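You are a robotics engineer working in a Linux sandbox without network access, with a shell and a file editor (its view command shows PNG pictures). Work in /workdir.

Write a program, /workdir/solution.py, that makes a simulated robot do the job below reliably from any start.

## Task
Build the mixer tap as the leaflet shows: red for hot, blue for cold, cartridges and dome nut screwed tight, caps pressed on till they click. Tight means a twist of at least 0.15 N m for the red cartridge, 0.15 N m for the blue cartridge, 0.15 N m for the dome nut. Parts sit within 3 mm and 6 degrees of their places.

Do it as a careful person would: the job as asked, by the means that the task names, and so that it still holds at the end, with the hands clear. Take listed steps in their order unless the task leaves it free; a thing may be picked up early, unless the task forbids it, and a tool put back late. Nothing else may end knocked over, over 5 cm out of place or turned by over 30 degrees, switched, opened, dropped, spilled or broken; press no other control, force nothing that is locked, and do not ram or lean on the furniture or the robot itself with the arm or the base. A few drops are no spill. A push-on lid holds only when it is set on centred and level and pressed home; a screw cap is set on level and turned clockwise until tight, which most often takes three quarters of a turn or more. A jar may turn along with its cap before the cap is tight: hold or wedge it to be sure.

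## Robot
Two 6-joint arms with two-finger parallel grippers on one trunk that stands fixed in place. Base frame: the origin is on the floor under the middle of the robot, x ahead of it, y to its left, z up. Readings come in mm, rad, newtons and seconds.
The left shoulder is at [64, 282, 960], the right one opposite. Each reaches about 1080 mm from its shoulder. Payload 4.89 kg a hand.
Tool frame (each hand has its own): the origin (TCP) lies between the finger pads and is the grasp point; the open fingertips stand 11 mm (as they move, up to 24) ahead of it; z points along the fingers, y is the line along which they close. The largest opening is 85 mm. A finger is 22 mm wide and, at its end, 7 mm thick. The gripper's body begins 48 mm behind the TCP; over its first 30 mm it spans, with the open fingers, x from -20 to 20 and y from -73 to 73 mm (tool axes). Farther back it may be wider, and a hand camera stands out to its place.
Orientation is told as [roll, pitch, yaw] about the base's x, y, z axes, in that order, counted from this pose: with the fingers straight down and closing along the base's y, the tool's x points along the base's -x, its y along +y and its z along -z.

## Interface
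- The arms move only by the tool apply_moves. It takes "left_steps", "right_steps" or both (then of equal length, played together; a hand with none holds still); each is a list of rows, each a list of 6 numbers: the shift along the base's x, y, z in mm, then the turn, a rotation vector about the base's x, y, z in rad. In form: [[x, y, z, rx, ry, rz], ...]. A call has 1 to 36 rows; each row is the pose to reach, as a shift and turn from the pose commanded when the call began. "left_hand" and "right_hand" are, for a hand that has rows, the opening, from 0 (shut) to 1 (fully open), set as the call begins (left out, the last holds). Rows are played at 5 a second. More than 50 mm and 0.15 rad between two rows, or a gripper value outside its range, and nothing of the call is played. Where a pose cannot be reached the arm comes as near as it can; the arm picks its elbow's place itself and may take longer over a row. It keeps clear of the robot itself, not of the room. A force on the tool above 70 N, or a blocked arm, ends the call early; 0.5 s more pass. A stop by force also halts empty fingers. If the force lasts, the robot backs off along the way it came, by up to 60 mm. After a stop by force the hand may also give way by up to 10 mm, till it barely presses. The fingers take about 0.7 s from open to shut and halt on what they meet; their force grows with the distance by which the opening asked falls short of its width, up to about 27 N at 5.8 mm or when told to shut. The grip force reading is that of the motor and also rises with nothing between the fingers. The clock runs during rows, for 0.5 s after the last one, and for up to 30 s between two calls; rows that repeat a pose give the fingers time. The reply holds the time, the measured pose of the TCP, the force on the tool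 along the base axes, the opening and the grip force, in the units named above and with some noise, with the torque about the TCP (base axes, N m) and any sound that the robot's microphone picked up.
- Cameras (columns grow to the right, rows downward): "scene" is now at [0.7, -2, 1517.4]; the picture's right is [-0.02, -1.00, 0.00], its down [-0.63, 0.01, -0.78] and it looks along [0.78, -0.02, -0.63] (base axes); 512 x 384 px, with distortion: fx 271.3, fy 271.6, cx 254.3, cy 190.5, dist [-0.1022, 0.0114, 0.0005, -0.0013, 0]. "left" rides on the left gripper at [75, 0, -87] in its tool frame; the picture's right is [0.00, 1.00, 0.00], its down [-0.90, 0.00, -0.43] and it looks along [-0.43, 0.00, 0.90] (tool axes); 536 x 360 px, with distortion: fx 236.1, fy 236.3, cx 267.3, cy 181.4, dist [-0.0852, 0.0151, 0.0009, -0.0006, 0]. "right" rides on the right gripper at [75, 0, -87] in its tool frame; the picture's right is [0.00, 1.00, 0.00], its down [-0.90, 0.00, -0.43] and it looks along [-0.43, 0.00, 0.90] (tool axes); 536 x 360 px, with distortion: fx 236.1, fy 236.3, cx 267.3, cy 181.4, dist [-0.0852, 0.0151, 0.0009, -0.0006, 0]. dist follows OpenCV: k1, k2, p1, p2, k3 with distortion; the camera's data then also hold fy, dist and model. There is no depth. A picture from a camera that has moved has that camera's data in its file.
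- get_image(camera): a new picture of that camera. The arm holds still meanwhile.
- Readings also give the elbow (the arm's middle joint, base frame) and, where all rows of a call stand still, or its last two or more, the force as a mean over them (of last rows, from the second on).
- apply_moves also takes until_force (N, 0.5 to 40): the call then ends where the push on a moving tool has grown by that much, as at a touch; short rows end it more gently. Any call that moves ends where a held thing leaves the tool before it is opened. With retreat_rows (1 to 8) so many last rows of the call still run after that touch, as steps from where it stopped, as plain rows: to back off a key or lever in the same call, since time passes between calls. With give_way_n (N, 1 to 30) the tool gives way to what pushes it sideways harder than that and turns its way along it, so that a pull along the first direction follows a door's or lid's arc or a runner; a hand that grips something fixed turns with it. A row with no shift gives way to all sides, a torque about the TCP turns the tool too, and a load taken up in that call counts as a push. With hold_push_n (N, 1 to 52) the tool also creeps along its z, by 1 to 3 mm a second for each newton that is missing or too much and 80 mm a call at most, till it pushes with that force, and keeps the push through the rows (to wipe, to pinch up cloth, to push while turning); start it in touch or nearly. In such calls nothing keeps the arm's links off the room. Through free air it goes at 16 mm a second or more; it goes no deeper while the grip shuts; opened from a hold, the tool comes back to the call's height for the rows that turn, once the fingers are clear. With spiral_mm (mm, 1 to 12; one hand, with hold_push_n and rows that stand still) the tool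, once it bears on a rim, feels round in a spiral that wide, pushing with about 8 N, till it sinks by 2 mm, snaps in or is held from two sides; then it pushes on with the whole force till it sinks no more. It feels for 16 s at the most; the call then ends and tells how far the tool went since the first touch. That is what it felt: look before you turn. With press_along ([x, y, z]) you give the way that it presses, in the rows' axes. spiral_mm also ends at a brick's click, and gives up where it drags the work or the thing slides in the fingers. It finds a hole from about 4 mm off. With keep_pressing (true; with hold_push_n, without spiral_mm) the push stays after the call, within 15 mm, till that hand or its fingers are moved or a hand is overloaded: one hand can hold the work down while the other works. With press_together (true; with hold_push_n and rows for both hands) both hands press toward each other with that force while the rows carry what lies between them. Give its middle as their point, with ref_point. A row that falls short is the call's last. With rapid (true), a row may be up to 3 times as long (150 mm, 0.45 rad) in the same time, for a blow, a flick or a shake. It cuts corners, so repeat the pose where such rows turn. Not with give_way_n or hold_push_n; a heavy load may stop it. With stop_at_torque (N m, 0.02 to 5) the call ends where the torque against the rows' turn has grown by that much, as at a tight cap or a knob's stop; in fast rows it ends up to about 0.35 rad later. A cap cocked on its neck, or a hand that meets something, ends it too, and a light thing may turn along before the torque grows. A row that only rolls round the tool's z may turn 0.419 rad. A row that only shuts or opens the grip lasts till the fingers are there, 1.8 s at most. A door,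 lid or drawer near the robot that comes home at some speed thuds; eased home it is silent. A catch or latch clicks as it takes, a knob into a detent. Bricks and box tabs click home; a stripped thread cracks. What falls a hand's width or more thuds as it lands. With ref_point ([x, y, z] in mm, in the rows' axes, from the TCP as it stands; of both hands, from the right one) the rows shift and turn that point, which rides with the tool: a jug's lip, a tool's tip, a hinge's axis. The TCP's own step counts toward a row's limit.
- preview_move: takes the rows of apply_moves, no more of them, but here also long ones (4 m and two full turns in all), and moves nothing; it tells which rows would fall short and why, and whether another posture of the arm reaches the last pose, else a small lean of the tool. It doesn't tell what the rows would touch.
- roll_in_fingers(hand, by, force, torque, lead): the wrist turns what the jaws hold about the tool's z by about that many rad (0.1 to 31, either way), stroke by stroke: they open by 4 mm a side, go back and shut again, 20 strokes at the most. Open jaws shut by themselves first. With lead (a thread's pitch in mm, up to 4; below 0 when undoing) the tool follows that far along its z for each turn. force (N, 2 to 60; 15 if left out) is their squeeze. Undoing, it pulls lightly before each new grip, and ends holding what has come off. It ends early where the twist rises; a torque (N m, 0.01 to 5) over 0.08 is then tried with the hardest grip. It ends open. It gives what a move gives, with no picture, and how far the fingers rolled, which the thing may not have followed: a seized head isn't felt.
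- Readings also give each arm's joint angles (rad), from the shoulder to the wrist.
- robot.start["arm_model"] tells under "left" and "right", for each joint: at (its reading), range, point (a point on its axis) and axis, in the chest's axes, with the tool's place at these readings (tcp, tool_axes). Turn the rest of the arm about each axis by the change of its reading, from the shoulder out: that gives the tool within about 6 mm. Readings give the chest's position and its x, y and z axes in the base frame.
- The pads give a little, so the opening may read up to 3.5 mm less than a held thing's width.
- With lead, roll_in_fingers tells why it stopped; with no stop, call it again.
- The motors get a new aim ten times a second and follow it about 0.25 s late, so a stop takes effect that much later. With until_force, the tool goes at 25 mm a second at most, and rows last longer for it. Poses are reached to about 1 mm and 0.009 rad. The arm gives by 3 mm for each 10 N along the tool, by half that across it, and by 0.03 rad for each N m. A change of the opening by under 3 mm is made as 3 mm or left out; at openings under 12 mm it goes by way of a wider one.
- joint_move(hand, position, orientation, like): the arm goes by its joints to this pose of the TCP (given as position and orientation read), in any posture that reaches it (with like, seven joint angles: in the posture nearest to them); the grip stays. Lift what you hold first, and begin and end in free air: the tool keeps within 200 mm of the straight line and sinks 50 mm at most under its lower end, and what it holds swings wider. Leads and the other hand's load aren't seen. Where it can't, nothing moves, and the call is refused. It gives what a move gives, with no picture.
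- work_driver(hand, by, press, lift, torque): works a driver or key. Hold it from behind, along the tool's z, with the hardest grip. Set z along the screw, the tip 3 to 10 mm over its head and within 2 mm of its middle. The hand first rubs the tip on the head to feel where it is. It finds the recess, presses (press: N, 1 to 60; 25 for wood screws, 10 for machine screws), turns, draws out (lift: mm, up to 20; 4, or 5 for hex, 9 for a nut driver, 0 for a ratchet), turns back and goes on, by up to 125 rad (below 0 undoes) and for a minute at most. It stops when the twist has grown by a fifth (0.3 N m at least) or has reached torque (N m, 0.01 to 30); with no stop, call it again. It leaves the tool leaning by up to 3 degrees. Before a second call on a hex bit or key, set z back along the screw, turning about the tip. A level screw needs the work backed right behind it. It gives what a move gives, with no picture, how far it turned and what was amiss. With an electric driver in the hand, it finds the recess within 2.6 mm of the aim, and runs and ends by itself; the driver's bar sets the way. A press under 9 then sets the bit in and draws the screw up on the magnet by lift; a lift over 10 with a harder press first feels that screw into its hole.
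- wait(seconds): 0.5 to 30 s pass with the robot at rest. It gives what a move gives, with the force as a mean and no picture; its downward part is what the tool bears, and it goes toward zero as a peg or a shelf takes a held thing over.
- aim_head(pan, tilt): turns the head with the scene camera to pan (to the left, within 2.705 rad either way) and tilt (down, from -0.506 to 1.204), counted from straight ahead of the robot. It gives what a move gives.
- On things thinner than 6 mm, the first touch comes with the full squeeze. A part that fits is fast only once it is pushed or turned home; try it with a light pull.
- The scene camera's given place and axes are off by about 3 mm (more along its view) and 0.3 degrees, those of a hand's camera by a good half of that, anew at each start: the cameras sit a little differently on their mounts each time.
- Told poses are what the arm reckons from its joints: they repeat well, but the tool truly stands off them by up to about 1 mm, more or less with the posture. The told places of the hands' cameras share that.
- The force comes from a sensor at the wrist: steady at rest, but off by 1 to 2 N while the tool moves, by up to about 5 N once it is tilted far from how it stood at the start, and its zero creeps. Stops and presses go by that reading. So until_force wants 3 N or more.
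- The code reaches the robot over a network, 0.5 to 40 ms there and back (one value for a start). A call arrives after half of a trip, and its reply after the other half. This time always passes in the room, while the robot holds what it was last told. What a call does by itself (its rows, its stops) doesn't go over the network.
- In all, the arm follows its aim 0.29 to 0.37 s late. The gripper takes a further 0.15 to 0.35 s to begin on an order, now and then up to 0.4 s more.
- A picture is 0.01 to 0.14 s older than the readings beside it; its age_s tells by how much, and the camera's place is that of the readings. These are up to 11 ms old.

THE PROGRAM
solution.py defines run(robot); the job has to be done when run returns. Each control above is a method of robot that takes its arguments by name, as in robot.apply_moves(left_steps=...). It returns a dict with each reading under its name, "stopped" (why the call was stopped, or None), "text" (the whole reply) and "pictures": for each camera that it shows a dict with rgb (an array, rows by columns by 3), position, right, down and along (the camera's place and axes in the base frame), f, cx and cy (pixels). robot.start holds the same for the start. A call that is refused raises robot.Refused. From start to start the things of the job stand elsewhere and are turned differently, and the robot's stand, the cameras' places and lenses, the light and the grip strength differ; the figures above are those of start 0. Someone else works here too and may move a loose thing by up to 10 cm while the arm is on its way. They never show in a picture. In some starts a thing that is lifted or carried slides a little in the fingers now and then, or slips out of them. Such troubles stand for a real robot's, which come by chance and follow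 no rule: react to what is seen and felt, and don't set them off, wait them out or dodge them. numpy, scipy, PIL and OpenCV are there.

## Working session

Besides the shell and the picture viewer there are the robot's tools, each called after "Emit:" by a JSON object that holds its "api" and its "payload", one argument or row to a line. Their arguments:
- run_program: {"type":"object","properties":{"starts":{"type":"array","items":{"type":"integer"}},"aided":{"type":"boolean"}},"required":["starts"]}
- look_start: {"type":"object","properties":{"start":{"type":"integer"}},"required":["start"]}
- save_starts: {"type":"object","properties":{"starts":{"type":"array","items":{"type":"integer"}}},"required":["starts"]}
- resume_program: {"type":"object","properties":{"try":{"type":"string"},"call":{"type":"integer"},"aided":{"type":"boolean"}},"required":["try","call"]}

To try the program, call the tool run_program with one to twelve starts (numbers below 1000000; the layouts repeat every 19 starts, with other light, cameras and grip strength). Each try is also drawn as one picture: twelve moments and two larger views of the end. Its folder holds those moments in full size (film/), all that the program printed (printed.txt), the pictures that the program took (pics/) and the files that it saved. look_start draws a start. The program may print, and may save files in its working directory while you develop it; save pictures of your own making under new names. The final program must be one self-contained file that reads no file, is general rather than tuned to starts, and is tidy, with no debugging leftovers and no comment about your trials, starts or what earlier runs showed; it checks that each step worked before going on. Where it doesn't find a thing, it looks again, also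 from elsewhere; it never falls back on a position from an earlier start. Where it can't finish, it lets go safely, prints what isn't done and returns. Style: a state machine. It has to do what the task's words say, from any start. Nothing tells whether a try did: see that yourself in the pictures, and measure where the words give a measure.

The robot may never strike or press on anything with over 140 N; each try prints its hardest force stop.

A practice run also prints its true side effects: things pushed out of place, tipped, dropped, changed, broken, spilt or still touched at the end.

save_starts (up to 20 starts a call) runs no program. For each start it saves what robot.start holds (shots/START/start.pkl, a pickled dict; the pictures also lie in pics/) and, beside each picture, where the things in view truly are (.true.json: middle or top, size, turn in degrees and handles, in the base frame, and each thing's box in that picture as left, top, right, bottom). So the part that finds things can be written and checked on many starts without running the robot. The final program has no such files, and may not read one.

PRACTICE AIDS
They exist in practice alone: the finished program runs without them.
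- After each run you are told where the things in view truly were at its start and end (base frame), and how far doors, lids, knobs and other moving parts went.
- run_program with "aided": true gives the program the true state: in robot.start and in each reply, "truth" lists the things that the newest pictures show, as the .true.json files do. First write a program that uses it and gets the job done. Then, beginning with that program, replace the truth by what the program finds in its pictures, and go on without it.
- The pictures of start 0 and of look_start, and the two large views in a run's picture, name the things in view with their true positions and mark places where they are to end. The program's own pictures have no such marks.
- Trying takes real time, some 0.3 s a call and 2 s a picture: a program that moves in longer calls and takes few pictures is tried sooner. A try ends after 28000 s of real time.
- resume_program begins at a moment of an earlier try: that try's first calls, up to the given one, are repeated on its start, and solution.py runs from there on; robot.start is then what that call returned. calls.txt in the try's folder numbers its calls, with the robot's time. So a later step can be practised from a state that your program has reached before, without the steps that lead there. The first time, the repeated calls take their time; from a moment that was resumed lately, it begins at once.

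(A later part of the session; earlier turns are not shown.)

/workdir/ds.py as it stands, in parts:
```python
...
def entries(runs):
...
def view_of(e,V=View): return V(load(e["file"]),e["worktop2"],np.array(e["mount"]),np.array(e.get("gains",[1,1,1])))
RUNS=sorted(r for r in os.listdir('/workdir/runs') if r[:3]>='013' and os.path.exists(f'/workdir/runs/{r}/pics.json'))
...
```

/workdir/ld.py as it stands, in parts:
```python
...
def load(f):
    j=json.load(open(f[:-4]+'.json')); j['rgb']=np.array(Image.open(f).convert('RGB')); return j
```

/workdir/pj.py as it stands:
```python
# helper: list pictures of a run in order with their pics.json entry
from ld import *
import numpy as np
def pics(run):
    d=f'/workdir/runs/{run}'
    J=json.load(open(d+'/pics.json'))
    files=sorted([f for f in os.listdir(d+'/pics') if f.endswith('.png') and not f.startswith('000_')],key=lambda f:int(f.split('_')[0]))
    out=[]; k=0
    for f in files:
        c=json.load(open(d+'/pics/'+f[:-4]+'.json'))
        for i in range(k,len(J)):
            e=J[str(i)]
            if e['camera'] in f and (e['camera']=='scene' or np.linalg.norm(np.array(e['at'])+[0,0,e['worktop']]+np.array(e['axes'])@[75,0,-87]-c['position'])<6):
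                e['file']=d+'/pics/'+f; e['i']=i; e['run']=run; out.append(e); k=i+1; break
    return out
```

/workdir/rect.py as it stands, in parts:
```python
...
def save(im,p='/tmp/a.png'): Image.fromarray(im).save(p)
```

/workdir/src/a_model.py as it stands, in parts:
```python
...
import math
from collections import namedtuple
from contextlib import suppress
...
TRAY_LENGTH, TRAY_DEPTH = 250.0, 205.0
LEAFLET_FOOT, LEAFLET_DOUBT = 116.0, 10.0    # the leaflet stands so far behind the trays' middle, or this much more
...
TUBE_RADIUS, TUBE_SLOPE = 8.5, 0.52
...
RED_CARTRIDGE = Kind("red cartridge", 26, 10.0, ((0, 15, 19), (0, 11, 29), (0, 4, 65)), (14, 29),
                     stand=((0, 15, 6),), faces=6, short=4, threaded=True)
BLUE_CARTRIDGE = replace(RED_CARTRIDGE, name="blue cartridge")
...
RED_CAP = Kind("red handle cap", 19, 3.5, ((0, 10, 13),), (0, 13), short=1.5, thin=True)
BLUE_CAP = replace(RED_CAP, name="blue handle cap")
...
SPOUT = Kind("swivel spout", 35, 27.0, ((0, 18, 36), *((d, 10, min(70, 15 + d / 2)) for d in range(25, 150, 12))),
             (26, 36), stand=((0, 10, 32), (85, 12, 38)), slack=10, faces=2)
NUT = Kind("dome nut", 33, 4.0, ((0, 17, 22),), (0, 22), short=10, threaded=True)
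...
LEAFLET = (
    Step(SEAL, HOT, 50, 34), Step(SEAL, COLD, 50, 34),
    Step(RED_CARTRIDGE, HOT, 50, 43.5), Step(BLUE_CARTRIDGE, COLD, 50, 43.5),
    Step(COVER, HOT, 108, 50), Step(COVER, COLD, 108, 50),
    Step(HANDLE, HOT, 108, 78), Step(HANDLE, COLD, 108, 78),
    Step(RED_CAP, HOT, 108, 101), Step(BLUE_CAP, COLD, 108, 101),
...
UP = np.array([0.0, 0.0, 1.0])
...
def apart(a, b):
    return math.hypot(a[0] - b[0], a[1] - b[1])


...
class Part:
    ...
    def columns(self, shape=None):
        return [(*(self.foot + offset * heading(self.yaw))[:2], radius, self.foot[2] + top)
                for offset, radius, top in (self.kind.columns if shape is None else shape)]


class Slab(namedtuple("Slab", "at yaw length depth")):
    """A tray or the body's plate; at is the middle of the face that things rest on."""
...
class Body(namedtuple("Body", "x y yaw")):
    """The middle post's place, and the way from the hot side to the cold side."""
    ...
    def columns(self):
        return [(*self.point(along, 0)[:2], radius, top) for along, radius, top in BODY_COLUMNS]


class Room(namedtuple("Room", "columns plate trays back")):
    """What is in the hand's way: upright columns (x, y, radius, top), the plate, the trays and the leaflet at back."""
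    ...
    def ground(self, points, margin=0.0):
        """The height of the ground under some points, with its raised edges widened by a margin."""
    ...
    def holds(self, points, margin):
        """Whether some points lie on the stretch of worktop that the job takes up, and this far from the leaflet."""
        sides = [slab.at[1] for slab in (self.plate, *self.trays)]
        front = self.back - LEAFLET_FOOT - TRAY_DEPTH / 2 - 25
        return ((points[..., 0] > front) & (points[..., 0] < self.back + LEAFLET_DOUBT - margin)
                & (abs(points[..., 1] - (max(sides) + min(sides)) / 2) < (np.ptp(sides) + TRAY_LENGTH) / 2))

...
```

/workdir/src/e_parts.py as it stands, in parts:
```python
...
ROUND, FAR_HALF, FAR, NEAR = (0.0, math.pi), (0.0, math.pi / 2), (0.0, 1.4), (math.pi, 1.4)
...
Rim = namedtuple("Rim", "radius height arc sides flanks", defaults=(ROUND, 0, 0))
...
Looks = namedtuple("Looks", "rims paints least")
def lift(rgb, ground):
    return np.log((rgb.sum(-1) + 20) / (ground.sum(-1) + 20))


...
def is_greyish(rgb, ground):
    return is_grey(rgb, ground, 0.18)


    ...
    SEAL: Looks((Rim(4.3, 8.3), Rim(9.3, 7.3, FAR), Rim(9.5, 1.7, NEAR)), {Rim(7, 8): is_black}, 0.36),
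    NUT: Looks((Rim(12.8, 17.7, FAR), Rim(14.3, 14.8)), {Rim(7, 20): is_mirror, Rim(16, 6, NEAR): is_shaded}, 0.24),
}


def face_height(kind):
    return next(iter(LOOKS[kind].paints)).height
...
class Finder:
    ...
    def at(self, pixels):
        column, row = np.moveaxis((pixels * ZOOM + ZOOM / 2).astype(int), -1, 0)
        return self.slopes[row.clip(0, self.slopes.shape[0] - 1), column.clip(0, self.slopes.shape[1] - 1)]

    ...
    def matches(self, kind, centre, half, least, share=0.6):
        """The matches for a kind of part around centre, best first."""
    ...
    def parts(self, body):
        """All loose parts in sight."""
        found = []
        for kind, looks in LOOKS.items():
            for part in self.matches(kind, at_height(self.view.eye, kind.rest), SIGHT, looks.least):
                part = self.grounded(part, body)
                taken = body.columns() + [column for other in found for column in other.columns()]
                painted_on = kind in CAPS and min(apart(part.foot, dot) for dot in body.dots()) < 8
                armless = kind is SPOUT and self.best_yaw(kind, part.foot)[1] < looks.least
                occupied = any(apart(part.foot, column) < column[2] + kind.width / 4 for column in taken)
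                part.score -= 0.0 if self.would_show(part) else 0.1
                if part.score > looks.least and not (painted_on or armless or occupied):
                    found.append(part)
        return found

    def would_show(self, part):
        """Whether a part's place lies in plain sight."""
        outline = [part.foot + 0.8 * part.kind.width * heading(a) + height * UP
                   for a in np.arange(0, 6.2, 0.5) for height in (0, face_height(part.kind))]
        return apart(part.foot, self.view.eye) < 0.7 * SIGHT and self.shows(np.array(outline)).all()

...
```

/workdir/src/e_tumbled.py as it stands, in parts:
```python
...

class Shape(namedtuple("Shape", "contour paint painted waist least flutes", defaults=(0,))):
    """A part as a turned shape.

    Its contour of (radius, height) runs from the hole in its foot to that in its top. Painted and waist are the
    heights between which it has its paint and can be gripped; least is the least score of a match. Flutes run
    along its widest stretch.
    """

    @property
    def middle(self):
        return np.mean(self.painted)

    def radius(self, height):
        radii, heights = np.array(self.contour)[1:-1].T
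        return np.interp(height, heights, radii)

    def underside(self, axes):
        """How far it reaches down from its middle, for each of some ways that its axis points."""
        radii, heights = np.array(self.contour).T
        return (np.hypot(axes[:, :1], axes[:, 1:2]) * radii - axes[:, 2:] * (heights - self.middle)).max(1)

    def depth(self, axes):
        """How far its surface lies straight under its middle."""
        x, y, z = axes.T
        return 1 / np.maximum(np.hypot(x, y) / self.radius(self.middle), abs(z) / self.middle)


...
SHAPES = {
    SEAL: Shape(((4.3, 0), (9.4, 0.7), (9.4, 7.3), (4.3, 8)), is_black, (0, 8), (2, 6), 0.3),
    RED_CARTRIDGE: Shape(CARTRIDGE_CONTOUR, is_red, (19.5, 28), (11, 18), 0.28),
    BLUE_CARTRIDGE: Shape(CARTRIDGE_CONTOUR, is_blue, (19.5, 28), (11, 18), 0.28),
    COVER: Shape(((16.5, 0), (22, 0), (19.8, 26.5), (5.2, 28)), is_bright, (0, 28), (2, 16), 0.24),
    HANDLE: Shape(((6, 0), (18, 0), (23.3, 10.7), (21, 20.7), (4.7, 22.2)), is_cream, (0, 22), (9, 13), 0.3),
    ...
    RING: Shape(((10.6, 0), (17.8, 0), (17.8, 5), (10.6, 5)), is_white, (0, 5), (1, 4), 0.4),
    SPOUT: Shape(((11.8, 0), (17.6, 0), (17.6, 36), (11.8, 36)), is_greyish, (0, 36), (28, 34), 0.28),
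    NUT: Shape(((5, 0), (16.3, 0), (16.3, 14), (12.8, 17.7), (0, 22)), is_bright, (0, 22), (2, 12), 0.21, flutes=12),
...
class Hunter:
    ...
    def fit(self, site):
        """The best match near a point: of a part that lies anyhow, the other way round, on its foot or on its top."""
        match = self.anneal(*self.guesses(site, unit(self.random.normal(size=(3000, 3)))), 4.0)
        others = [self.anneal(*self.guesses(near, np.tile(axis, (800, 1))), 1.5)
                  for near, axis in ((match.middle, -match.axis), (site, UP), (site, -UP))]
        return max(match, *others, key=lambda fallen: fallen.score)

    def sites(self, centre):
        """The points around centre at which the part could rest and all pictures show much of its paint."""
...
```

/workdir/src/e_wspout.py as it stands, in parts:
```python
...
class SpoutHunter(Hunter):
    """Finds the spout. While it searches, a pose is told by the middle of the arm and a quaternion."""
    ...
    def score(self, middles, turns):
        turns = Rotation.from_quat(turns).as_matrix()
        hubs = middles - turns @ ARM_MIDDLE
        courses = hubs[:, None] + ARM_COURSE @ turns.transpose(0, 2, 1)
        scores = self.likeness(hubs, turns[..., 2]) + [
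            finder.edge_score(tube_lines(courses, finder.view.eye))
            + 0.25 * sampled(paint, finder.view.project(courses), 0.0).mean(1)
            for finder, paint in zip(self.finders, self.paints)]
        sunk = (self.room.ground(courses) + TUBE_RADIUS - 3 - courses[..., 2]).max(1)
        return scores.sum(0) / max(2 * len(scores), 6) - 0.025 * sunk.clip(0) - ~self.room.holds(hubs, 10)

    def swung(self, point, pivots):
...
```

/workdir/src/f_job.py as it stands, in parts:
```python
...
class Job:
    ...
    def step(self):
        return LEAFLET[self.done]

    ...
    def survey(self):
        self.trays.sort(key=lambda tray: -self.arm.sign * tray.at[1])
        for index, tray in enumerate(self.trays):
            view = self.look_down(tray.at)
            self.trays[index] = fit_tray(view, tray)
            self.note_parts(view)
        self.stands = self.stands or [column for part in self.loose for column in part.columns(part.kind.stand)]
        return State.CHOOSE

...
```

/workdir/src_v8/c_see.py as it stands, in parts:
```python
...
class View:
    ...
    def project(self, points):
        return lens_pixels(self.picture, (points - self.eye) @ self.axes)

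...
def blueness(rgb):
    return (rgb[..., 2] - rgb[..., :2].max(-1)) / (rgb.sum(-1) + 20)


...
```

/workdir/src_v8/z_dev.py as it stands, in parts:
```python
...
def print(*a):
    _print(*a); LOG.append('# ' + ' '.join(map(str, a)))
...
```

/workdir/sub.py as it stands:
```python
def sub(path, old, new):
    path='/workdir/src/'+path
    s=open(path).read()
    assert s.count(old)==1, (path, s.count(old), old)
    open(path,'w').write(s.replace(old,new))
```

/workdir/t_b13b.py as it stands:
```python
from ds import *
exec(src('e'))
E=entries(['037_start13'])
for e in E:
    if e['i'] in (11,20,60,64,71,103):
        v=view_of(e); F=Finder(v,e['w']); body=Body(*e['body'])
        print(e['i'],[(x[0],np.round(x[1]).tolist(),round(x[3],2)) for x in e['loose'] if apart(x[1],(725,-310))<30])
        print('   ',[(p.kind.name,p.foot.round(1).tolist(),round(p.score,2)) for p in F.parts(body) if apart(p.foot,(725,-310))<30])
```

```bash
cd /workdir && export OMP_NUM_THREADS=1 OPENBLAS_NUM_THREADS=1 && time python t_all.py; cat t_sp1.py; cat t_sp6.py
```

```text
rubber se survey 70 least 0.36 score [0.45 0.46 0.46] 0.53 margin [0.45 0.46] dev [0.7 0.7 1.1] 0.4 yaw [0. 0. 0.]
rubber se above  72 least 0.36 score [0.42 0.43 0.43] 0.52 margin [0.42 0.43]
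rubber se close  66 least 0.36 score [0.38 0.38 0.4 ] 0.48 margin [0.38 0.38] dev [0.9 1.  1.3] 0.4 yaw [0. 0. 0.]
red cartr survey 36 least 0.25 score [0.33 0.34 0.35] 0.38 margin [0.33 0.34] dev [1.1 1.1 1.7] 0.6 yaw [4. 5. 5.]
red cartr above  36 least 0.25 score [0.34 0.35 0.35] 0.4 margin [0.34 0.35]
red cartr close  36 least 0.25 score [0.3  0.32 0.35] 0.41 margin [0.3  0.32] dev [1.2 1.6 1.7] 0.5 yaw [3. 3. 3.]
blue cart survey 36 least 0.25 score [0.28 0.29 0.32] 0.37 margin [0.28 0.29] dev [1.2 1.3 1.5] 0.7 yaw [ 5.  6. 29.]
blue cart above  36 least 0.25 score [0.39 0.39 0.39] 0.42 margin [0.39 0.39]
blue cart close  36 least 0.25 score [0.38 0.39 0.4 ] 0.43 margin [0.38 0.39] dev [1.1 1.1 1.2] 0.5 yaw [4. 4. 4.]
chrome co survey 67 least 0.42 score [0.6 0.6 0.6] 0.65 margin [0.47 0.48] dev [1.1 4.1 7.5] 0.4 yaw [0. 0. 0.]
chrome co above  68 least 0.42 score [0.57 0.58 0.59] 0.66 margin [0.57 0.58]
chrome co close  67 least 0.42 score [0.55 0.6  0.6 ] 0.65 margin [0.44 0.45] dev [0.8 0.8 0.9] 0.4 yaw [0. 0. 0.]
tap handl survey 67 least 0.42 score [0.6  0.6  0.62] 0.65 margin [0.5  0.51] dev [0.9 1.  1. ] 0.4 yaw [2. 3. 3.]
tap handl above  67 least 0.42 score [0.59 0.61 0.61] 0.65 margin [0.59 0.61]
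tap handl close  66 least 0.42 score [0.45 0.45 0.46] 0.57 margin [0.36 0.45] dev [0.7 0.8 1.1] 0.3 yaw [ 6.  7. 10.]
blue hand survey 35 least 0.32 score [0.41 0.43 0.43] 0.47 margin [0.41 0.43] dev [2.  2.  2.1] 0.8 yaw [0. 0. 0.]
blue hand above  35 least 0.32 score [0.42 0.44 0.44] 0.47 margin [0.42 0.44]
blue hand close  35 least 0.32 score [0.38 0.4  0.4 ] 0.45 margin [0.38 0.4 ] dev [1.6 2.  2. ] 0.6 yaw [0. 0. 0.]
glide rin survey 68 least 0.42 score [0.62 0.63 0.64] 0.69 margin [0.62 0.63] dev [1.  1.  1.5] 0.4 yaw [0. 0. 0.]
glide rin above  68 least 0.42 score [0.62 0.62 0.62] 0.68 margin [0.62 0.62]
glide rin close  68 least 0.42 score [0.57 0.6  0.6 ] 0.65 margin [0.57 0.6 ] dev [1. 1. 1.] 0.5 yaw [0. 0. 0.]
dome nut  survey 35 least 0.24 score [0.25 0.3  0.31] 0.37 margin [0.13 0.25] dev [3.4 5.9 6.9] 1.0 yaw [0. 0. 0.]
dome nut  above  35 least 0.24 score [0.25 0.27 0.28] 0.4 margin [0.02 0.06]
dome nut  close  34 least 0.24 score [0.37 0.37 0.38] 0.42 margin [0.27 0.37] dev [3.1 5.1 7.5] 1.2 yaw [0. 0. 0.]
red handl survey 34 least 0.32 score [0.44 0.46 0.46] 0.52 margin [0.44 0.46] dev [0.9 1.1 1.1] 0.5 yaw [0. 0. 0.]
red handl above  34 least 0.32 score [0.51 0.51 0.52] 0.56 margin [0.51 0.51]
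red handl close  33 least 0.32 score [0.43 0.48 0.51] 0.54 margin [0.43 0.48] dev [0.7 0.8 1.3] 0.5 yaw [0. 0. 0.]
swivel sp survey 26 least 0.24 score [0.35 0.37 0.37] 0.4 margin [0.35 0.37] dev [0.9 1.1 1.6] 0.6 yaw [2. 2. 4.]
swivel sp above  26 least 0.24 score [0.36 0.38 0.4 ] 0.43 margin [0.36 0.38]
swivel sp close  26 least 0.24 score [0.29 0.31 0.32] 0.42 margin [0.29 0.31] dev [0.7 0.9 1. ] 0.4 yaw [1. 1. 2.]
from ds import *
import sys, time
exec(src('e'))
def case(r):
    d=json.load(open(f'runs/{r}/sum.json'))['drop']; E=entries([r])
    H=[e for e in E if e['state']=='hunt']; I=[e for e in E if e['state']=='inspect']
    e=H[0]; body=Body(*e['body']); trays=[Slab(np.array(t[:3]),t[3],TRAY_LENGTH,TRAY_DEPTH) for t in e['trays']]
    room=Room([tuple(c) for c in d['cols']],body.plate,trays,d['back'])
    return d,[view_of(e) for e in H],[view_of(e) for e in I],room
if __name__=='__main__':
  for paint in (is_bright,is_greyish):
    SHAPES[SPOUT]=Shape(((11.8,0),(17.6,0),(17.6,36),(11.8,36)),paint,(0,36),(28,34),0.22)
    for s in sys.argv[1:]:
        d,H,I,room=case(f'036_start{s}')
        room=room.only(lambda c: not (c[2]==10 and c[3]==36))
        t0=time.time()
        h=Hunter(SPOUT,H,room); at=np.array(d['at'])
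        print(s,paint.__name__,np.array(d['t']['centre'])-860*UP,[ (round(f.score,2),f.middle.round().tolist(),f.axis.round(2).tolist()) for f in h.matches(at)][:3],round(time.time()-t0))
from t_sp1 import *
import pickle
def show(f): return f"{f.score:.2f} {f.middle.round(1)} {f.turn.as_euler('xyz',degrees=True).round()}"
def centre(f): return f.middle+f.turn.apply([66,0,17])
if __name__=='__main__':
  for s in sys.argv[1:]:
    d,H,I,room=case(f'036_start{s}'); at=np.array(d['at']); c=np.array(d['t']['centre'])-860*UP
    t0=time.time(); M=SpoutHunter(SPOUT,H,room).matches(at); t1=time.time()
    print(s,show(M[0]),' '.join(f"{m.score:.2f}{'*' if math.dist(centre(m),c)<4.5 else '~' if math.dist(centre(m),c)<30 else ''}" for m in M),round(t1-t0))
    h=SpoutHunter(SPOUT,I,room); F=[h.fit(M[0].middle) for _ in range(3)]
    print('   close',show(F[0]),(centre(F[0])-c).round(1),' '.join(f"{m.score:.2f}{'*' if math.dist(centre(m),c)<4.5 else '~' if math.dist(centre(m),c)<30 else ''}" for m in F),round((time.time()-t1)/3),flush=True)
    pickle.dump(tuple(max(F,key=lambda f:f.score)),open(f'/tmp/sp_{s}.pkl','wb'))
real	1m51.297s
user	3m19.466s
sys	0m19.036s
```

```bash
cd /workdir && for s in 2 28; do grep -E "^#|   look |leads" runs/037_start$s/log.txt | cut -c1-220 | head -40; python -c "
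import json
S=json.load(open('runs/037_start$s/sum.json'))
print([(h['pics'],[round(x) for x in h['spot']]) for h in S.get('hunts',[])]); print([(h['pics'],[round(x) for x in h['lead']]) for h in S.get('looks',[])])"; done
```

```text
#    DROP swivel spout in lower at [ 0.  0. 39.] z90
# Step 12, swivel spout: it was let slip
# Step 12, swivel spout: it is not on the tap
   leads [[625.0, 24.0, 15.0], [623.0, 27.0, 13.0], [622.0, 26.0, 16.0], [645.0, -113.0, 63.0], [645.0, -114.0, 62.0]]
   look swivel spout [639. -47.  40.] s0.26 lean 109 n6 | err 1.5 tilt 108 [-109.   16.   82.]
   look swivel spout [639. -50.  40.] s0.23 lean 109 n6 | err 2.1 tilt 108 [-110.   15.   82.]
   leads [[562.0, -339.0, 1.0], [569.0, -348.0, 11.0], [563.0, -384.0, 4.0], [562.0, -339.0, 2.0], [562.0, -339.0, 2.0]]
   look swivel spout [ 569. -393.    6.] s0.19 lean 92 n6 | err 353.2 tilt 108 [ 92.  -0. -63.]
   look swivel spout [ 566. -371.   12.] s0.17 lean 139 n6 | err 332.8 tilt 108 [144. -21. -75.]
   look swivel spout [ 566. -391.    9.] s0.17 lean 96 n6 | err 351.9 tilt 108 [ 96.  -4. -66.]
   leads [[567.0, 166.0, 4.0], [567.0, 166.0, 4.0], [567.0, 166.0, 5.0], [567.0, 166.0, 4.0], [567.0, 161.0, 5.0]]
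   look swivel spout [572. 109.  10.] s0.19 lean 106 n6 | err 173.9 tilt 108 [106. -11. -63.]
# Step 12, swivel spout: it can't be found
#    FAILED swivel spout
# Step 13, glide ring: it is not on the tap
   leads [[647.0, -64.0, 32.0], [625.0, -19.0, 23.0], [639.0, -48.0, 31.0], [634.0, 16.0, 19.0], [631.0, -16.0, 28.0]]
   look glide ring [639. -46.  30.] s0.28 lean 86 n6 | err 77.7 tilt 2
   look glide ring [633. -17.  20.] s0.30 lean 113 n6 | err 107.0 tilt 2
   look glide ring [642. -46.  32.] s0.27 lean 76 n6 | err 75.4 tilt 2
   look glide ring [636.  17.  20.] s0.32 lean 89 n6 | err 136.5 tilt 2
   look glide ring [631. -19.  22.] s0.30 lean 107 n6 | err 105.5 tilt 2
   leads [[672.0, -246.0, 16.0], [672.0, -246.0, 16.0]]
   look glide ring [ 672. -245.   16.] s0.24 lean 155 n6 | err 140.7 tilt 2
   leads [[727.0, 200.0, 11.0], [640.0, 200.0, 11.0]]
   look glide ring [723. 201.  11.] s0.26 lean 15 n6 | err 315.6 tilt 2
   look glide ring [633. 201.  11.] s0.27 lean 170 n6 | err 315.8 tilt 2
# Step 13, glide ring: it can't be found
#    FAILED glide ring
# Step 14, dome nut: the spout pointed 31 degrees off
# Step 14, dome nut: the spout pointed 31 degrees off
# Step 14, dome nut: the spout pointed 31 degrees off
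# Step 14, dome nut: the spout pointed 31 degrees off
# Step 14, dome nut: the spout pointed 29 degrees off
# Step 14, dome nut: the spout pointed 29 degrees off
# Step 14, dome nut: the spout pointed 21 degrees off
# Step 14, dome nut: the spout pointed 31 degrees off
# Step 14, dome nut: the spout pointed 31 degrees off
# Step 14, dome nut: the spout's arm can't be seen
# Step 14, dome nut: the spout pointed 31 degrees off
# Step 14, dome nut: the spout pointed 31 degrees off
[([79, 82], [679, -110, 90]), ([94, 97], [678, -325, 4]), ([115, 118], [682, 203, 4]), ([160, 163], [680, -111, 86]), ([193, 196], [678, -325, 4]), ([202, 205], [682, 203, 4])]
[([82, 88], [625, 24, 15]), ([88, 94], [645, -113, 63]), ([97, 103], [562, -339, 1]), ([103, 109], [569, -348, 11]), ([109, 115], [563, -384, 4]), ([118, 124], [567, 166, 4]), ([163, 169], [647, -64, 32]), ([169, 175], [625, -19, 23]), ([175, 181], [639, -48, 31]), ([181, 187], [634, 16, 19]), ([187, 193], [631, -16, 28]), ([196, 202], [672, -246, 16]), ([205, 211], [727, 200, 11]), ([211, 217], [640, 200, 11])]
#    DROP swivel spout in carry at [  0. -26.  75.] z126
# Step 12, swivel spout: it was let slip
# Step 12, swivel spout: it is not on the tap
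   leads [[797.0, -53.0, 19.0]]
   look swivel spout [ 801. -128.   15.] s0.18 lean 125 n6 | err 195.5 tilt 90 [125.  -6. -69.]
   leads [[766.0, -104.0, 16.0], [769.0, -104.0, 16.0], [765.0, -103.0, 16.0], [773.0, -100.0, 12.0], [786.0, -101.0, 15.0]]
   look swivel spout [ 737. -102.    9.] s0.21 lean 98 n6 | err 127.9 tilt 90 [-98.  -4. -28.]
   look swivel spout [ 733. -102.    9.] s0.20 lean 81 n6 | err 125.0 tilt 90 [-81.   2. -28.]
   look swivel spout [ 801. -151.   10.] s0.25 lean 150 n6 | err 208.0 tilt 90 [163. -24. -83.]
   leads [[562.0, 308.0, 0.0], [566.0, 229.0, 13.0], [566.0, 229.0, 13.0], [566.0, 229.0, 12.0], [566.0, 229.0, 13.0]]
   look swivel spout [568. 352.   9.] s0.16 lean 79 n6 | err 385.6 tilt 90 [-79.   0.  66.]
   look swivel spout [568. 220.   9.] s0.17 lean 91 n6 | err 257.1 tilt 90 [ 91.  -4. -65.]
# Step 12, swivel spout: it can't be found
#    FAILED swivel spout
# Step 13, glide ring: it met nothing at its place
# Step 13, glide ring: it met nothing at its place
# Step 13, glide ring: it met nothing at its place
# Step 13, glide ring: it met nothing at its place
# Step 13, glide ring: it met nothing at its place
# Step 13, glide ring: it met nothing at its place
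# Step 13, glide ring: it met nothing at its place
# Step 13, glide ring: it met nothing at its place
# Step 13, glide ring: it met nothing at its place
# Step 13, glide ring: it met nothing at its place
# Step 13, glide ring: it met nothing at its place
# Step 13, glide ring: it met nothing at its place
# Step 13, glide ring: it met nothing at its place
#    FAILED glide ring
# Step 14, dome nut: the spout's arm can't be seen
# Step 14, dome nut: the spout's arm can't be seen
# Step 14, dome nut: the spout's arm can't be seen
# Step 14, dome nut: the spout's arm can't be seen
# Step 14, dome nut: the spout's arm can't be seen
# Step 14, dome nut: the spout's arm can't be seen
# Step 14, dome nut: the spout's arm can't be seen
# Step 14, dome nut: the spout's arm can't be seen
# Step 14, dome nut: the spout's arm can't be seen
# Step 14, dome nut: the spout's arm can't be seen
# Step 14, dome nut: the spout's arm can't be seen
# Step 14, dome nut: the spout's arm can't be seen
[([76, 79], [743, 19, 126]), ([85, 88], [688, -234, 4]), ([106, 109], [676, 286, 4])]
[([79, 85], [797, -53, 19]), ([88, 94], [766, -104, 16]), ([94, 100], [773, -100, 12]), ([100, 106], [786, -101, 15]), ([109, 115], [562, 308, 0]), ([115, 121], [566, 229, 13])]
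```

```bash
cd /workdir && export OMP_NUM_THREADS=1 OPENBLAS_NUM_THREADS=1 && cat sub.py && python - <<'EOF'
from sub import sub
sub('e_parts.py','''    NUT: Looks((Rim(12.8, 17.7, FAR), Rim(14.3, 14.8)), {Rim(7, 20): is_mirror, Rim(16, 6, NEAR): is_shaded}, 0.24),
}
''','''    NUT: Looks((Rim(12.8, 17.7, FAR), Rim(14.3, 14.8)), {Rim(7, 20): is_mirror, Rim(16, 6, NEAR): is_shaded}, 0.24),
}
# From above a cap looks much like the collar of a cartridge.
LOOKALIKES = {RED_CARTRIDGE: RED_CAP, BLUE_CARTRIDGE: BLUE_CAP}
''')
sub('e_parts.py','''                if part.score > looks.least and not (painted_on or armless or occupied):
''','''                outdone = kind in LOOKALIKES and self.matches(LOOKALIKES[kind], part.foot, 14, part.score + 0.12)
                part.score -= 0.0 if self.would_show(part) else 0.1
                if part.score > looks.least and not (painted_on or armless or occupied or outdone):
''')
sub('e_parts.py','''                part.score -= 0.0 if self.would_show(part) else 0.1
                outdone''','''                outdone''')
sub('f_job.py','''        self.stands = self.stands or [column for part in self.loose for column in part.columns(part.kind.stand)]
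''','''        if not self.stands:
            ranked = sorted(self.loose, key=lambda part: -part.score)
            for kind, count in Counter(step.kind for step in LEAFLET).items():
                for part in [part for part in ranked if part.kind is kind][:count]:
                    self.stands += part.columns(kind.stand)
''')
sub('a_model.py','from collections import namedtuple','from collections import Counter, namedtuple')
EOF
python t_b13b.py
cat > t_v.py <<'EOF'
from ds import *
import sys
r=sys.argv[1]; idx=list(map(int,sys.argv[2:]))
E={e['i']:e for e in entries([r])}
ims=[]
for i in idx:
    e=E[i]; v=view_of(e); im=(255*(v.rgb.clip(0,255)/255)**0.75).astype(np.uint8).copy()
    for t in e['truth'] or []:
        if t['name']=='swivel spout':
            print(i,t); u=v.project(np.array(t['centre'])-860*UP); cv2.circle(im,tuple(np.int32(u)),3,(255,0,255),-1)
    ims.append(im)
while len(ims)%3: ims.append(0*ims[0])
Image.fromarray(np.vstack([np.hstack(ims[i:i+3]) for i in range(0,len(ims),3)])).save('/tmp/v.png')
EOF
python t_v.py 037_start28 76 77 78 85 86 87
```

```text
def sub(path, old, new):
    path='/workdir/src/'+path
    s=open(path).read()
    assert s.count(old)==1, (path, s.count(old), old)
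    open(path,'w').write(s.replace(old,new))
11 []
    [('blue handle cap', [725.5, -310.5, 4.0], np.float64(0.5))]
20 [('blue cartridge', [728.0, -310.0, 4.0], 0.25)]
    [('blue handle cap', [726.5, -310.6, 4.0], np.float64(0.46))]
60 []
    [('blue handle cap', [726.0, -310.3, 4.0], np.float64(0.52))]
64 []
    [('blue handle cap', [725.4, -310.4, 4.0], np.float64(0.44))]
71 []
    [('blue handle cap', [725.1, -309.7, 4.0], np.float64(0.46))]
103 []
    [('blue handle cap', [726.5, -310.6, 4.0], np.float64(0.45))]
76 {'name': 'swivel spout', 'centre': [633.0, -28.0, 881.0], 'size': [35.0, 167.0, 70.0], 'yaw': 3.0, 'tilt': 90, 'foot_top_z': [853.0, 909.0]}
77 {'name': 'swivel spout', 'centre': [633.0, -28.0, 881.0], 'size': [35.0, 167.0, 70.0], 'yaw': 3.0, 'tilt': 90, 'foot_top_z': [853.0, 909.0]}
78 {'name': 'swivel spout', 'centre': [633.0, -28.0, 881.0], 'size': [35.0, 167.0, 70.0], 'yaw': 3.0, 'tilt': 90, 'foot_top_z': [853.0, 909.0]}
85 {'name': 'swivel spout', 'centre': [633.0, -28.0, 881.0], 'size': [35.0, 167.0, 70.0], 'yaw': 3.0, 'tilt': 90, 'foot_top_z': [853.0, 909.0]}
86 {'name': 'swivel spout', 'centre': [633.0, -28.0, 881.0], 'size': [35.0, 167.0, 70.0], 'yaw': 3.0, 'tilt': 90, 'foot_top_z': [853.0, 909.0]}
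87 {'name': 'swivel spout', 'centre': [633.0, -28.0, 881.0], 'size': [35.0, 167.0, 70.0], 'yaw': 3.0, 'tilt': 90, 'foot_top_z': [853.0, 909.0]}
```

View /tmp/v.png

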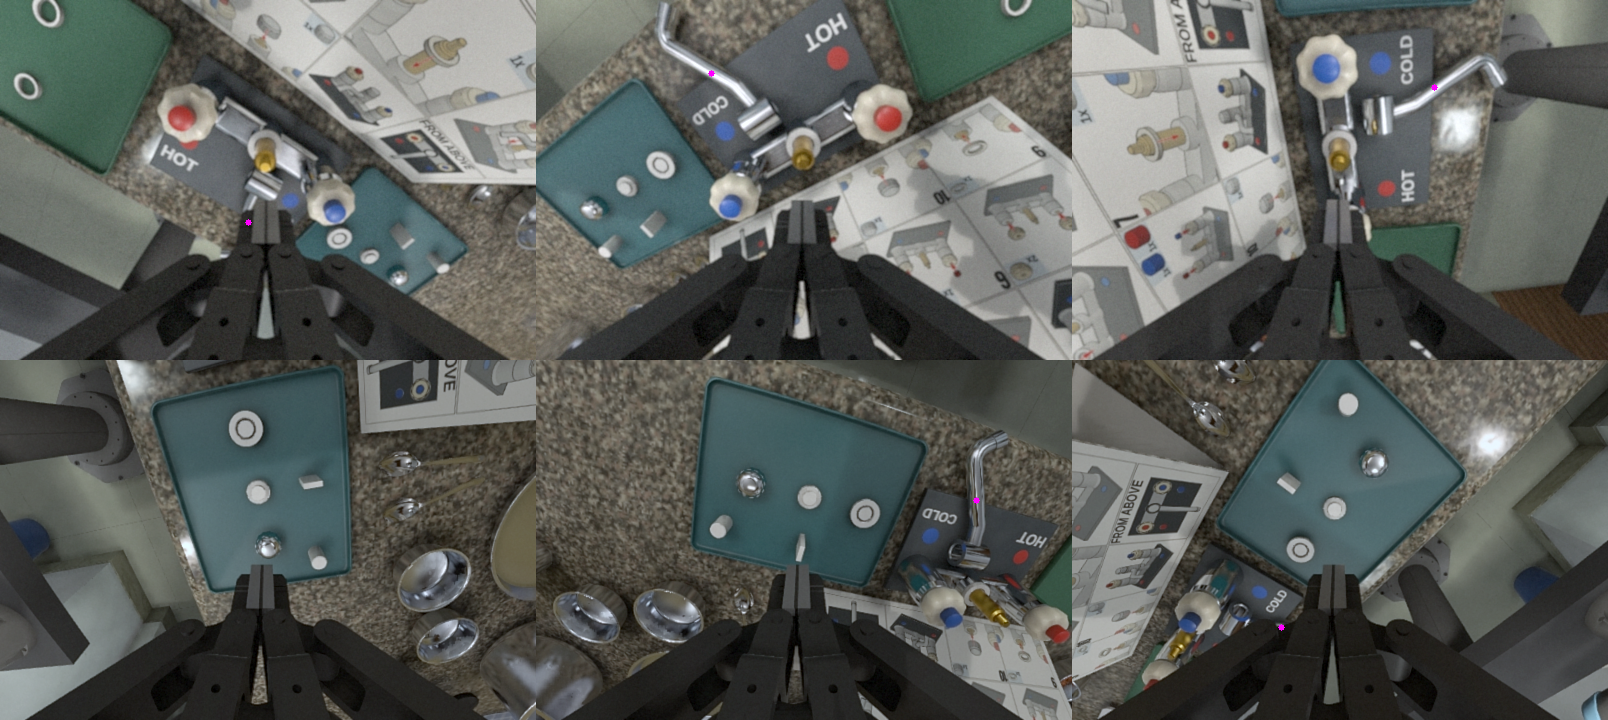

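```bash
cd /workdir && export OMP_NUM_THREADS=1 OPENBLAS_NUM_THREADS=1 && cat > t_sp9.py <<'EOF'
from ds import *
import sys, time
exec(src('e'))
from multiprocessing import Pool
def dataset():
    H,L=[],[]
    for r in RUNS:
        if r[:3]<'036': continue
        S=json.load(open(f'runs/{r}/sum.json')); E=entries([r]); I={e['i']:e for e in E}
        def mk(es,cols,at,tag):
            e=es[0]; body=Body(*e['body']); trays=[Slab(np.array(t[:3]),t[3],TRAY_LENGTH,TRAY_DEPTH) for t in e['trays']]
            room=Room([tuple(c) for c in cols],body.plate,trays,np.mean([t.at[0] for t in trays])+LEAFLET_FOOT)
            T=[t for e in es for t in e['truth'] or [] if t['name']=='swivel spout']
            return dict(name=r[1:].replace('_start','/')+tag,es=es,room=room,at=np.array(at),c=np.array(T[0]['centre'])-860*UP if T else np.array([0,0,0.]),tilt=T[0]['tilt'] if T else None)
        if r[:3]=='036':
            d=S.get('drop')
            if not d: continue
            h=[e for e in E if e['state']=='hunt']; i=[e for e in E if e['state']=='inspect']
            if h: H.append(mk(h,d['cols'],d['at'],''))
            if i: L.append(mk(i,d['cols'],[0,0,0],'')); L[-1]['at']=L[-1]['c']
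        else:
            for k,h in enumerate(S.get('hunts',[])):
                if h['name']=='swivel spout': H.append(mk([I[j] for j in range(*h['pics'])],h['cols'],h['spot'],f'.{k}'))
            for k,h in enumerate(S.get('looks',[])):
                if h['name']=='swivel spout': L.append(mk([I[j] for j in range(*h['pics'])],h['cols'],h['lead'],f'.{k}'))
    return H,L
def load_all():
    if not os.path.exists('sp9.pkl'):
        H,L=dataset()
        for d in H+L: d['room']=(d['room'].columns,tuple(d['room'].plate),[tuple(t) for t in d['room'].trays],d['room'].back)
        pickle.dump((H,L),open('sp9.pkl','wb'))
    H,L=pickle.load(open('sp9.pkl','rb'))
    for d in H+L: c,p,t,b=d['room']; d['room']=Room(c,Slab(*p),[Slab(*x) for x in t],b)
    return H,L
H,L=load_all()
def centre(f): return f.middle+f.turn.apply([66,0,17])
def mark(f,c): e=math.dist(centre(f),c); return f"{f.score:.2f}{'*' if e<4.5 else '~' if e<30 else ''}"
def site_rank(i):
    d=H[i]; V=[view_of(e) for e in d['es']]; out=[]
    for known in (d['room'].columns,()):
        S=SpoutHunter(SPOUT,V,d['room'],known).sites(d['at'])
        out.append(''.join('x' if math.dist(s,d['c'])<80 else '.' for s in S))
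    return f"{d['name']} {apart(d['c'],d['at']):.0f} {out}"
def hunt(i):
    d=H[i]; V=[view_of(e) for e in d['es']]; t=time.time()
    h=SpoutHunter(SPOUT,V,d['room'],d['room'].columns if len(sys.argv)>2 else ())
    M=sorted(map(h.fit,h.sites(d['at'])),key=lambda f:-f.score)
    return f"{d['name']} off {apart(d['c'],d['at']):.0f} "+' '.join(mark(m,d['c']) for m in M[:6])+f" {time.time()-t:.0f}s"
def look(i):
    d=L[i]; V=[view_of(e) for e in d['es']]
    f=SpoutHunter(SPOUT,V,d['room']).fit(d['at'])
    return f"{d['name']} {mark(f,d['c'])} {f.middle.round()} {f.turn.as_euler('xyz',degrees=True).round()}"
if __name__=='__main__':
    f=globals()[sys.argv[1]]
    with Pool(2) as P:
        for s in P.imap(f,range(len(L if f is look else H))): print(s,flush=True)
EOF
time python t_sp9.py site_rank
```

```text
36/0 69 ['xxxxx....', 'xxxxxxx..x']
36/1 65 ['x....x....', 'x.x..x.x..']
36/13 108 ['.x........', '...x......']
36/14 66 ['xxxx.....', 'xxxxx.x.x.']
36/15 65 ['xxx......', 'xxx.x...x.']
36/2 81 ['xx...x....', 'xx..x....x']
36/28 71 ['xxxx.....', 'xxxx..xx..']
36/3 69 ['x..xx.....', 'xxx...xxx.']
36/4 70 ['xxxxxxx...', 'xxxxxxxx..']
36/5 77 ['xx.......x', 'x.....xx..']
36/7 72 ['xxxx...xx.', 'xxxxxxx...']
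36/8 532 ['..........', '..........']
37/0.0 77 ['.....x..x.', 'x..x...x..']
37/1.1 59 ['xxx.......', 'xxx.x...x.']
37/13.3 67 ['xxxx.....', 'xxxxxx....']
37/14.0 78 ['xxxx......', 'xxxxxxx.x.']
37/2.0 74 ['..xx......', '..........']
37/2.1 280 ['..........', '..........']
37/2.2 255 ['..........', '..........']
37/28.0 119 ['.x........', '..........']
37/28.1 214 ['..........', '..........']
37/28.2 317 ['..........', '..........']
37/3.0 117 ['.x........', '..........']
37/4.0 60 ['xx........', 'xxx.......']
37/5.0 70 ['x.x.x.....', 'xx..x.x.x.']
37/7.0 58 ['xx........', 'xx.x......']
37/8.0 48 ['..x.xx..x.', 'xx....x...']
real	0m28.343s
user	0m50.920s
sys	0m2.386s
```

```bash
cd /workdir && export OMP_NUM_THREADS=1 OPENBLAS_NUM_THREADS=1 && cat > t_sp10.py <<'EOF'
import t_sp9
from t_sp9 import *
def A(rgb,ground): return is_greyish(rgb,ground)&~(is_greyish(ground,None)&(abs(lift(rgb,ground))<0.3))
def B(rgb,ground): return is_greyish(rgb,ground)&~(is_greyish(ground,None)&(lift(rgb,ground)<0.2))
def C(rgb,ground): return is_greyish(rgb,ground)&(blueness(rgb)>-0.02)&~(is_greyish(ground,None)&(blueness(ground)>-0.02)&(abs(lift(rgb,ground))<0.25))
def D(rgb,ground): return is_greyish(rgb,ground)&(blueness(rgb)>-0.03)&~(is_greyish(ground,None)&(blueness(ground)>-0.03)&(lift(rgb,ground)<0.2))
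R={}
for n,p in dict(A=A,B=B,C=C,D=D).items():
    SHAPES[SPOUT]=SHAPES[SPOUT]._replace(paint=p)
    idx=[i for i,d in enumerate(H) if apart(d['c'],d['at'])<150]
    with Pool(2) as P: R[n]=P.map(site_rank,idx)
for row in zip(*R.values()): print(row[0].split()[0].ljust(8),' | '.join(' '.join(s.ljust(10) for s in eval(r[r.index('['):])) for r in row))
EOF
time python t_sp10.py
```

```text
36/0     xxx......  xxxx...x.. | xxx....x.x xxxx.....x | xxxx..     xxxxx..x.. | xxx...     xxxx..x..x
36/1     .xxx...... x.xxx..... | .xxx.....x x.x.x.x.x. | xx........ xx...x.... | x......... xx....x...
36/13    .x..x..... ..x....... | .xxx.xx.x. ...x.x..x. | x.xxx....x .x.x..x... | xx...xx... .x......x.
36/14    xxxx...x.. xxxxxxx... | xxx.x..... xxxxxx.... | xxxxx...   xxxxxxxx.x | xxxxx....  xxxxxxxxx.
36/15    xxx....... xxx.x...xx | xx.x...... xxx.x..xx. | xxxx...    xxxxx.xx.x | xxx..      xxxxx.xx..
36/2     x....x.x.  xx.x...... | x...x...x  xxx......x | xxxx...    xxx..xxx.x | xxxx..     xxxx..xxx.
36/28    xxx..x.... xxxxxx..x. | xxx....... xxxxx...x. | xxxxx..    xxxxx..x.x | xxxxx.     xxxxx...xx
36/3     x..x...xxx xxxx.x.... | x.....x... xxxxx..... | x.x.....x. xxxx...... | x.x..x.x.. xxxx......
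36/4     xxxx.....  xx.xxxx... | xxxx..x... xxxx.xx... | xxxx...    xxxxxxx... | xxxx..     xxxxxxxx..
36/5     xxxx.x...x x...xxx..x | xx..x....x x..xx....x | xxxx...    ...xx.x..x | xxxx.      ...xx.x..x
36/7     xx.x..xx.. xxxx.xx.x. | xx....xx.. xxxx..x... | xx.x.      xxx.x.x... | x.x.x.     xxx.x.x...
37/0.0   x.xxx..... .x..x.xx.. | .xxx..x... ....xx...x | xx.xx.x... ....x.x..x | .xxx.x..x. .....x.x.x
37/1.1   x..xxx.... xx..xxx.x. | .xx..x.... xx.xx...x. | xx..x.xx.. x.xxx.x.xx | xx....x... xxxx.x....
37/13.3  xxxx...x.. xxxxxxx... | xxxx...... xxxxxxx... | xxxx...    xxxxxx..x. | xxxxx..    xxxxxxx..x
37/14.0  xxx..x.x.. xxx.x..x.x | xxx...x... xxxxxx...x | xxxx.      x.xxxxx.x. | xxxx...    xx.xxxx..x
37/2.0   xx.x...... x...x..x.. | x...x..x.. .x.....xx. | x.xx.x.... ....xxxxxx | .xx.x..... .x..x..xxx
37/28.0  x......... ..x....... | x....x.... .x......x. | x.......xx ..x....... | x...x..... x.........
37/3.0   x.x..x.... .....xx... | x.x....... x......... | .x.x...... .x.....x.. | x.x..x.... x.......x.
37/4.0   xx..x..... xxxxx..... | xx.x...... xxxxx.x... | xx..x..... xxxxx..x.x | xx..x..... x.xxxx.xx.
37/5.0   xxx..x..x. xxx...xx.. | xxx..x..x. xxx..x.x.. | xxxxx..... xx...xx..x | xxxxx.x... xx...xx..x
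37/7.0   x.x....... x.xx...... | .xx....... x.xx...... | xxx....... xxx..x..x. | xxx....... xxx.....x.
37/8.0   .xxxxx..xx x..xx.xx.. | .x.x.xxxxx x...xx.x.x | xxx.xxx... x.x.x.x... | xx.xx...   x.x.x.x...
real	1m56.113s
user	3m24.164s
sys	0m5.820s
```

```bash
cd /workdir && export OMP_NUM_THREADS=1 OPENBLAS_NUM_THREADS=1 && python t_sp9.py look > /tmp/l0.txt; python - <<'EOF'
from sub import sub
sub('e_tumbled.py','''class Shape(namedtuple(''','''def is_chrome(rgb, ground):
    """Chrome is a cool grey, and brighter than a ground of that same grey."""
    cool, cool_ground = (is_greyish(colour, None) & (blueness(colour) > -0.03) for colour in (rgb, ground))
    return cool & (~cool_ground | (lift(rgb, ground) > 0.2))


class Shape(namedtuple(''')
sub('e_tumbled.py','is_greyish, (0, 36), (28, 34), 0.28)','is_chrome, (0, 36), (28, 34), 0.28)')
sub('e_wspout.py','''        sunk = (self.room.ground(courses) + TUBE_RADIUS - 3 - courses[..., 2]).max(1)
        return scores.sum(0) / max(2 * len(scores), 6) - 0.025 * sunk.clip(0) - ~self.room.holds(hubs, 10)
''','''        sunk = np.maximum((self.room.ground(courses) + TUBE_RADIUS - courses[..., 2]).max(1),
                          self.room.ground(hubs) + self.radius - hubs[:, 2])
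        return scores.sum(0) / max(2 * len(scores), 6) - 0.025 * (sunk - 3).clip(0) - ~self.room.holds(hubs, 10)
''')
EOF
time python t_sp9.py look > /tmp/l1.txt; paste /tmp/l0.txt /tmp/l1.txt | column -t -s$'\t'
```

```text
real	2m58.527s
user	5m51.210s
sys	0m1.217s
bash: column: command not found
```

```bash
cd /workdir && paste <(cut -d' ' -f1,2 /tmp/l0.txt) <(cut -d' ' -f2- /tmp/l1.txt)
```

```text
36/0 0.31*	0.34* [ 847. -403.   55.] [ 6. 20. 91.]
36/1 0.35*	0.41* [ 758. -169.   27.] [ 12.  15. 141.]
36/13 0.37*	0.43* [ 746. -210.   27.] [ 62.  12. 142.]
36/14 0.38*	0.41* [ 843. -309.   22.] [ 1. -0. 90.]
36/15 0.38*	0.39* [ 758. -396.   21.] [-91.   3.  64.]
36/2 0.37*	0.36* [ 703. -410.   20.] [-90.  -3.  85.]
36/28 0.41*	0.42* [ 744. -320.   56.] [ 3. 20. 90.]
36/3 0.45*	0.47* [ 776. -123.   26.] [-110.   -3.  147.]
36/4 0.34*	0.36* [ 786. -481.   56.] [ 2. 19. 89.]
36/5 0.39*	0.39* [ 778. -397.   26.] [ 0. 13. 98.]
36/7 0.43*	0.44* [ 738. -512.   42.] [-20.  10.  84.]
37/0.0 0.29*	0.36* [794. -92.  34.] [   0.   16. -116.]
37/1.2 0.36*	0.35* [ 761. -269.   31.] [-68.  10.  92.]
37/1.3 0.34*	0.36* [ 701. -229.   26.] [ -3.  13. -93.]
37/13.2 0.36*	0.40* [ 845. -366.   22.] [ 1.  1. 89.]
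37/14.0 0.33*	0.35* [ 845. -300.   49.] [ 3. 16. 90.]
37/2.0 0.26*	0.33* [ 647. -110.   63.] [-111.   15.   82.]
37/2.1 0.23*	0.30* [ 647. -114.   63.] [-110.   15.   82.]
37/2.2 0.19	0.08 [ 563. -236.   64.] [175.   5. 118.]
37/2.3 0.17	0.10 [ 717. -412.   24.] [ 167.  -18. -157.]
37/2.4 0.17	0.11 [ 597. -273.   74.] [-114.   20.   43.]
37/2.5 0.19	0.08 [563. 287.  23.] [-121.   -2. -102.]
37/28.0 0.18	0.22 [798. -44.  23.] [ 91.  -1. -63.]
37/28.1 0.21	0.13 [ 680. -152.   29.] [159. -11.  35.]
37/28.2 0.20	0.13 [ 679. -155.   27.] [165. -21.  36.]
37/28.3 0.25	0.20 [798. -50.  26.] [ 84.   3. -62.]
37/28.4 0.16	0.11 [562. 402.  49.] [64. 20. 36.]
37/28.5 0.17	0.09 [558. 286.  17.] [152. -12. -76.]
37/3.0 0.32*	0.42* [744.  50.  29.] [-89.   8. 167.]
37/3.1 0.40*	0.43* [679. -95.  25.] [ -1.  13. -95.]
37/4.0 0.35*	0.35* [ 780. -420.   22.] [-91.   2. 111.]
37/4.1 0.31*	0.32* [ 685. -347.   26.] [  6.  13. -87.]
37/5.0 0.41*	0.38* [ 757. -347.   26.] [-70.   5.  98.]
37/5.1 0.35*	0.36* [ 687. -292.   26.] [  4.  13. -89.]
37/7.0 0.39*	0.41* [ 729. -436.   25.] [ -2.  13. 130.]
37/8.0 0.39*	0.44* [ 717. -152.   24.] [ -0.  10. 179.]
```

```bash
cd /workdir && export OMP_NUM_THREADS=1 OPENBLAS_NUM_THREADS=1 && python - <<'EOF'
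from sub import sub
sub('e_tumbled.py','is_chrome, (0, 36), (28, 34), 0.28)','is_chrome, (0, 36), (28, 34), 0.26)')
EOF
time python t_sp9.py hunt known
```

```text
36/0 off 69 0.37* 0.37* 0.37* 0.32~ 0.20 0.18 29s
36/1 off 65 0.45* 0.26 0.26 0.25 0.25 0.23 45s
36/13 off 108 0.40* 0.40* 0.40* 0.40* 0.40* 0.28 43s
36/14 off 66 0.45* 0.45* 0.45* 0.45* 0.45* 0.44* 39s
36/15 off 65 0.46* 0.46* 0.46* 0.46* 0.19 23s
36/2 off 81 0.40~ 0.40~ 0.40~ 0.40~ 0.19 0.18 27s
36/28 off 71 0.41* 0.41* 0.41* 0.41* 0.41* 0.20 26s
36/3 off 69 0.40* 0.40* 0.40* 0.40* 0.40* 0.19 38s
36/4 off 70 0.34* 0.34* 0.34* 0.34* 0.29~ 0.17 23s
36/5 off 77 0.47* 0.47* 0.47* 0.47* 0.19 21s
36/7 off 72 0.37* 0.37* 0.37* 0.37* 0.17 0.14 25s
36/8 off 532 0.23 0.22 0.20 0.16 0.16 0.16 44s
37/0.0 off 77 0.48* 0.48* 0.48* 0.48* 0.48* 0.48* 44s
37/1.1 off 59 0.35* 0.35* 0.35* 0.35* 0.29 0.29 45s
37/13.3 off 67 0.45* 0.45* 0.45* 0.45* 0.45* 0.45* 32s
37/14.0 off 78 0.38* 0.38* 0.37* 0.36~ 0.20 0.20 31s
37/2.0 off 74 0.32~ 0.32~ 0.32~ 0.32~ 0.32~ 0.21 44s
37/2.1 off 280 0.24 0.24 0.24 0.22 0.21 0.20 35s
37/2.2 off 255 0.22 0.22 0.22 0.22 0.22 0.22 26s
37/28.0 off 119 0.34* 0.34* 0.34* 0.25 0.25 0.25 43s
37/28.1 off 214 0.20 0.20 0.19 0.19 0.19 0.18 44s
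37/28.2 off 317 0.19 0.19 0.18 0.15 0.15 0.15 26s
37/3.0 off 117 0.40~ 0.40* 0.40* 0.40* 0.30 0.29 44s
37/4.0 off 60 0.42* 0.42* 0.42* 0.29~ 0.27 0.27 45s
37/5.0 off 70 0.35* 0.35* 0.35* 0.35* 0.35* 0.35* 44s
37/7.0 off 58 0.47* 0.47* 0.27 0.27 0.27 0.27 45s
37/8.0 off 48 0.50* 0.50* 0.50* 0.50* 0.50* 0.50* 35s
real	8m12.432s
user	15m52.560s
sys	0m1.294s
```

```bash
cd /workdir && (echo "SEED=38; DROPS={11:1}; HUNTS=3"; cat hook_real.py) > hook_tmp.py; ./build.sh dev 0 hook_tmp.py; cat build.sh
```

```text
#!/bin/bash
# build.sh final | dev [FIRST] [hookfile]
cd /workdir/src
if [ "$1" = final ]; then cat [a-y]_*.py > ../solution.py
else (cat [a-y]_*.py; echo "CALL0 = 0; FIRST = ${2:-0}"; cat z_dev.py; [ -n "$3" ] && cat ../$3) > ../solution.py; fi
python -m py_compile ../solution.py
```

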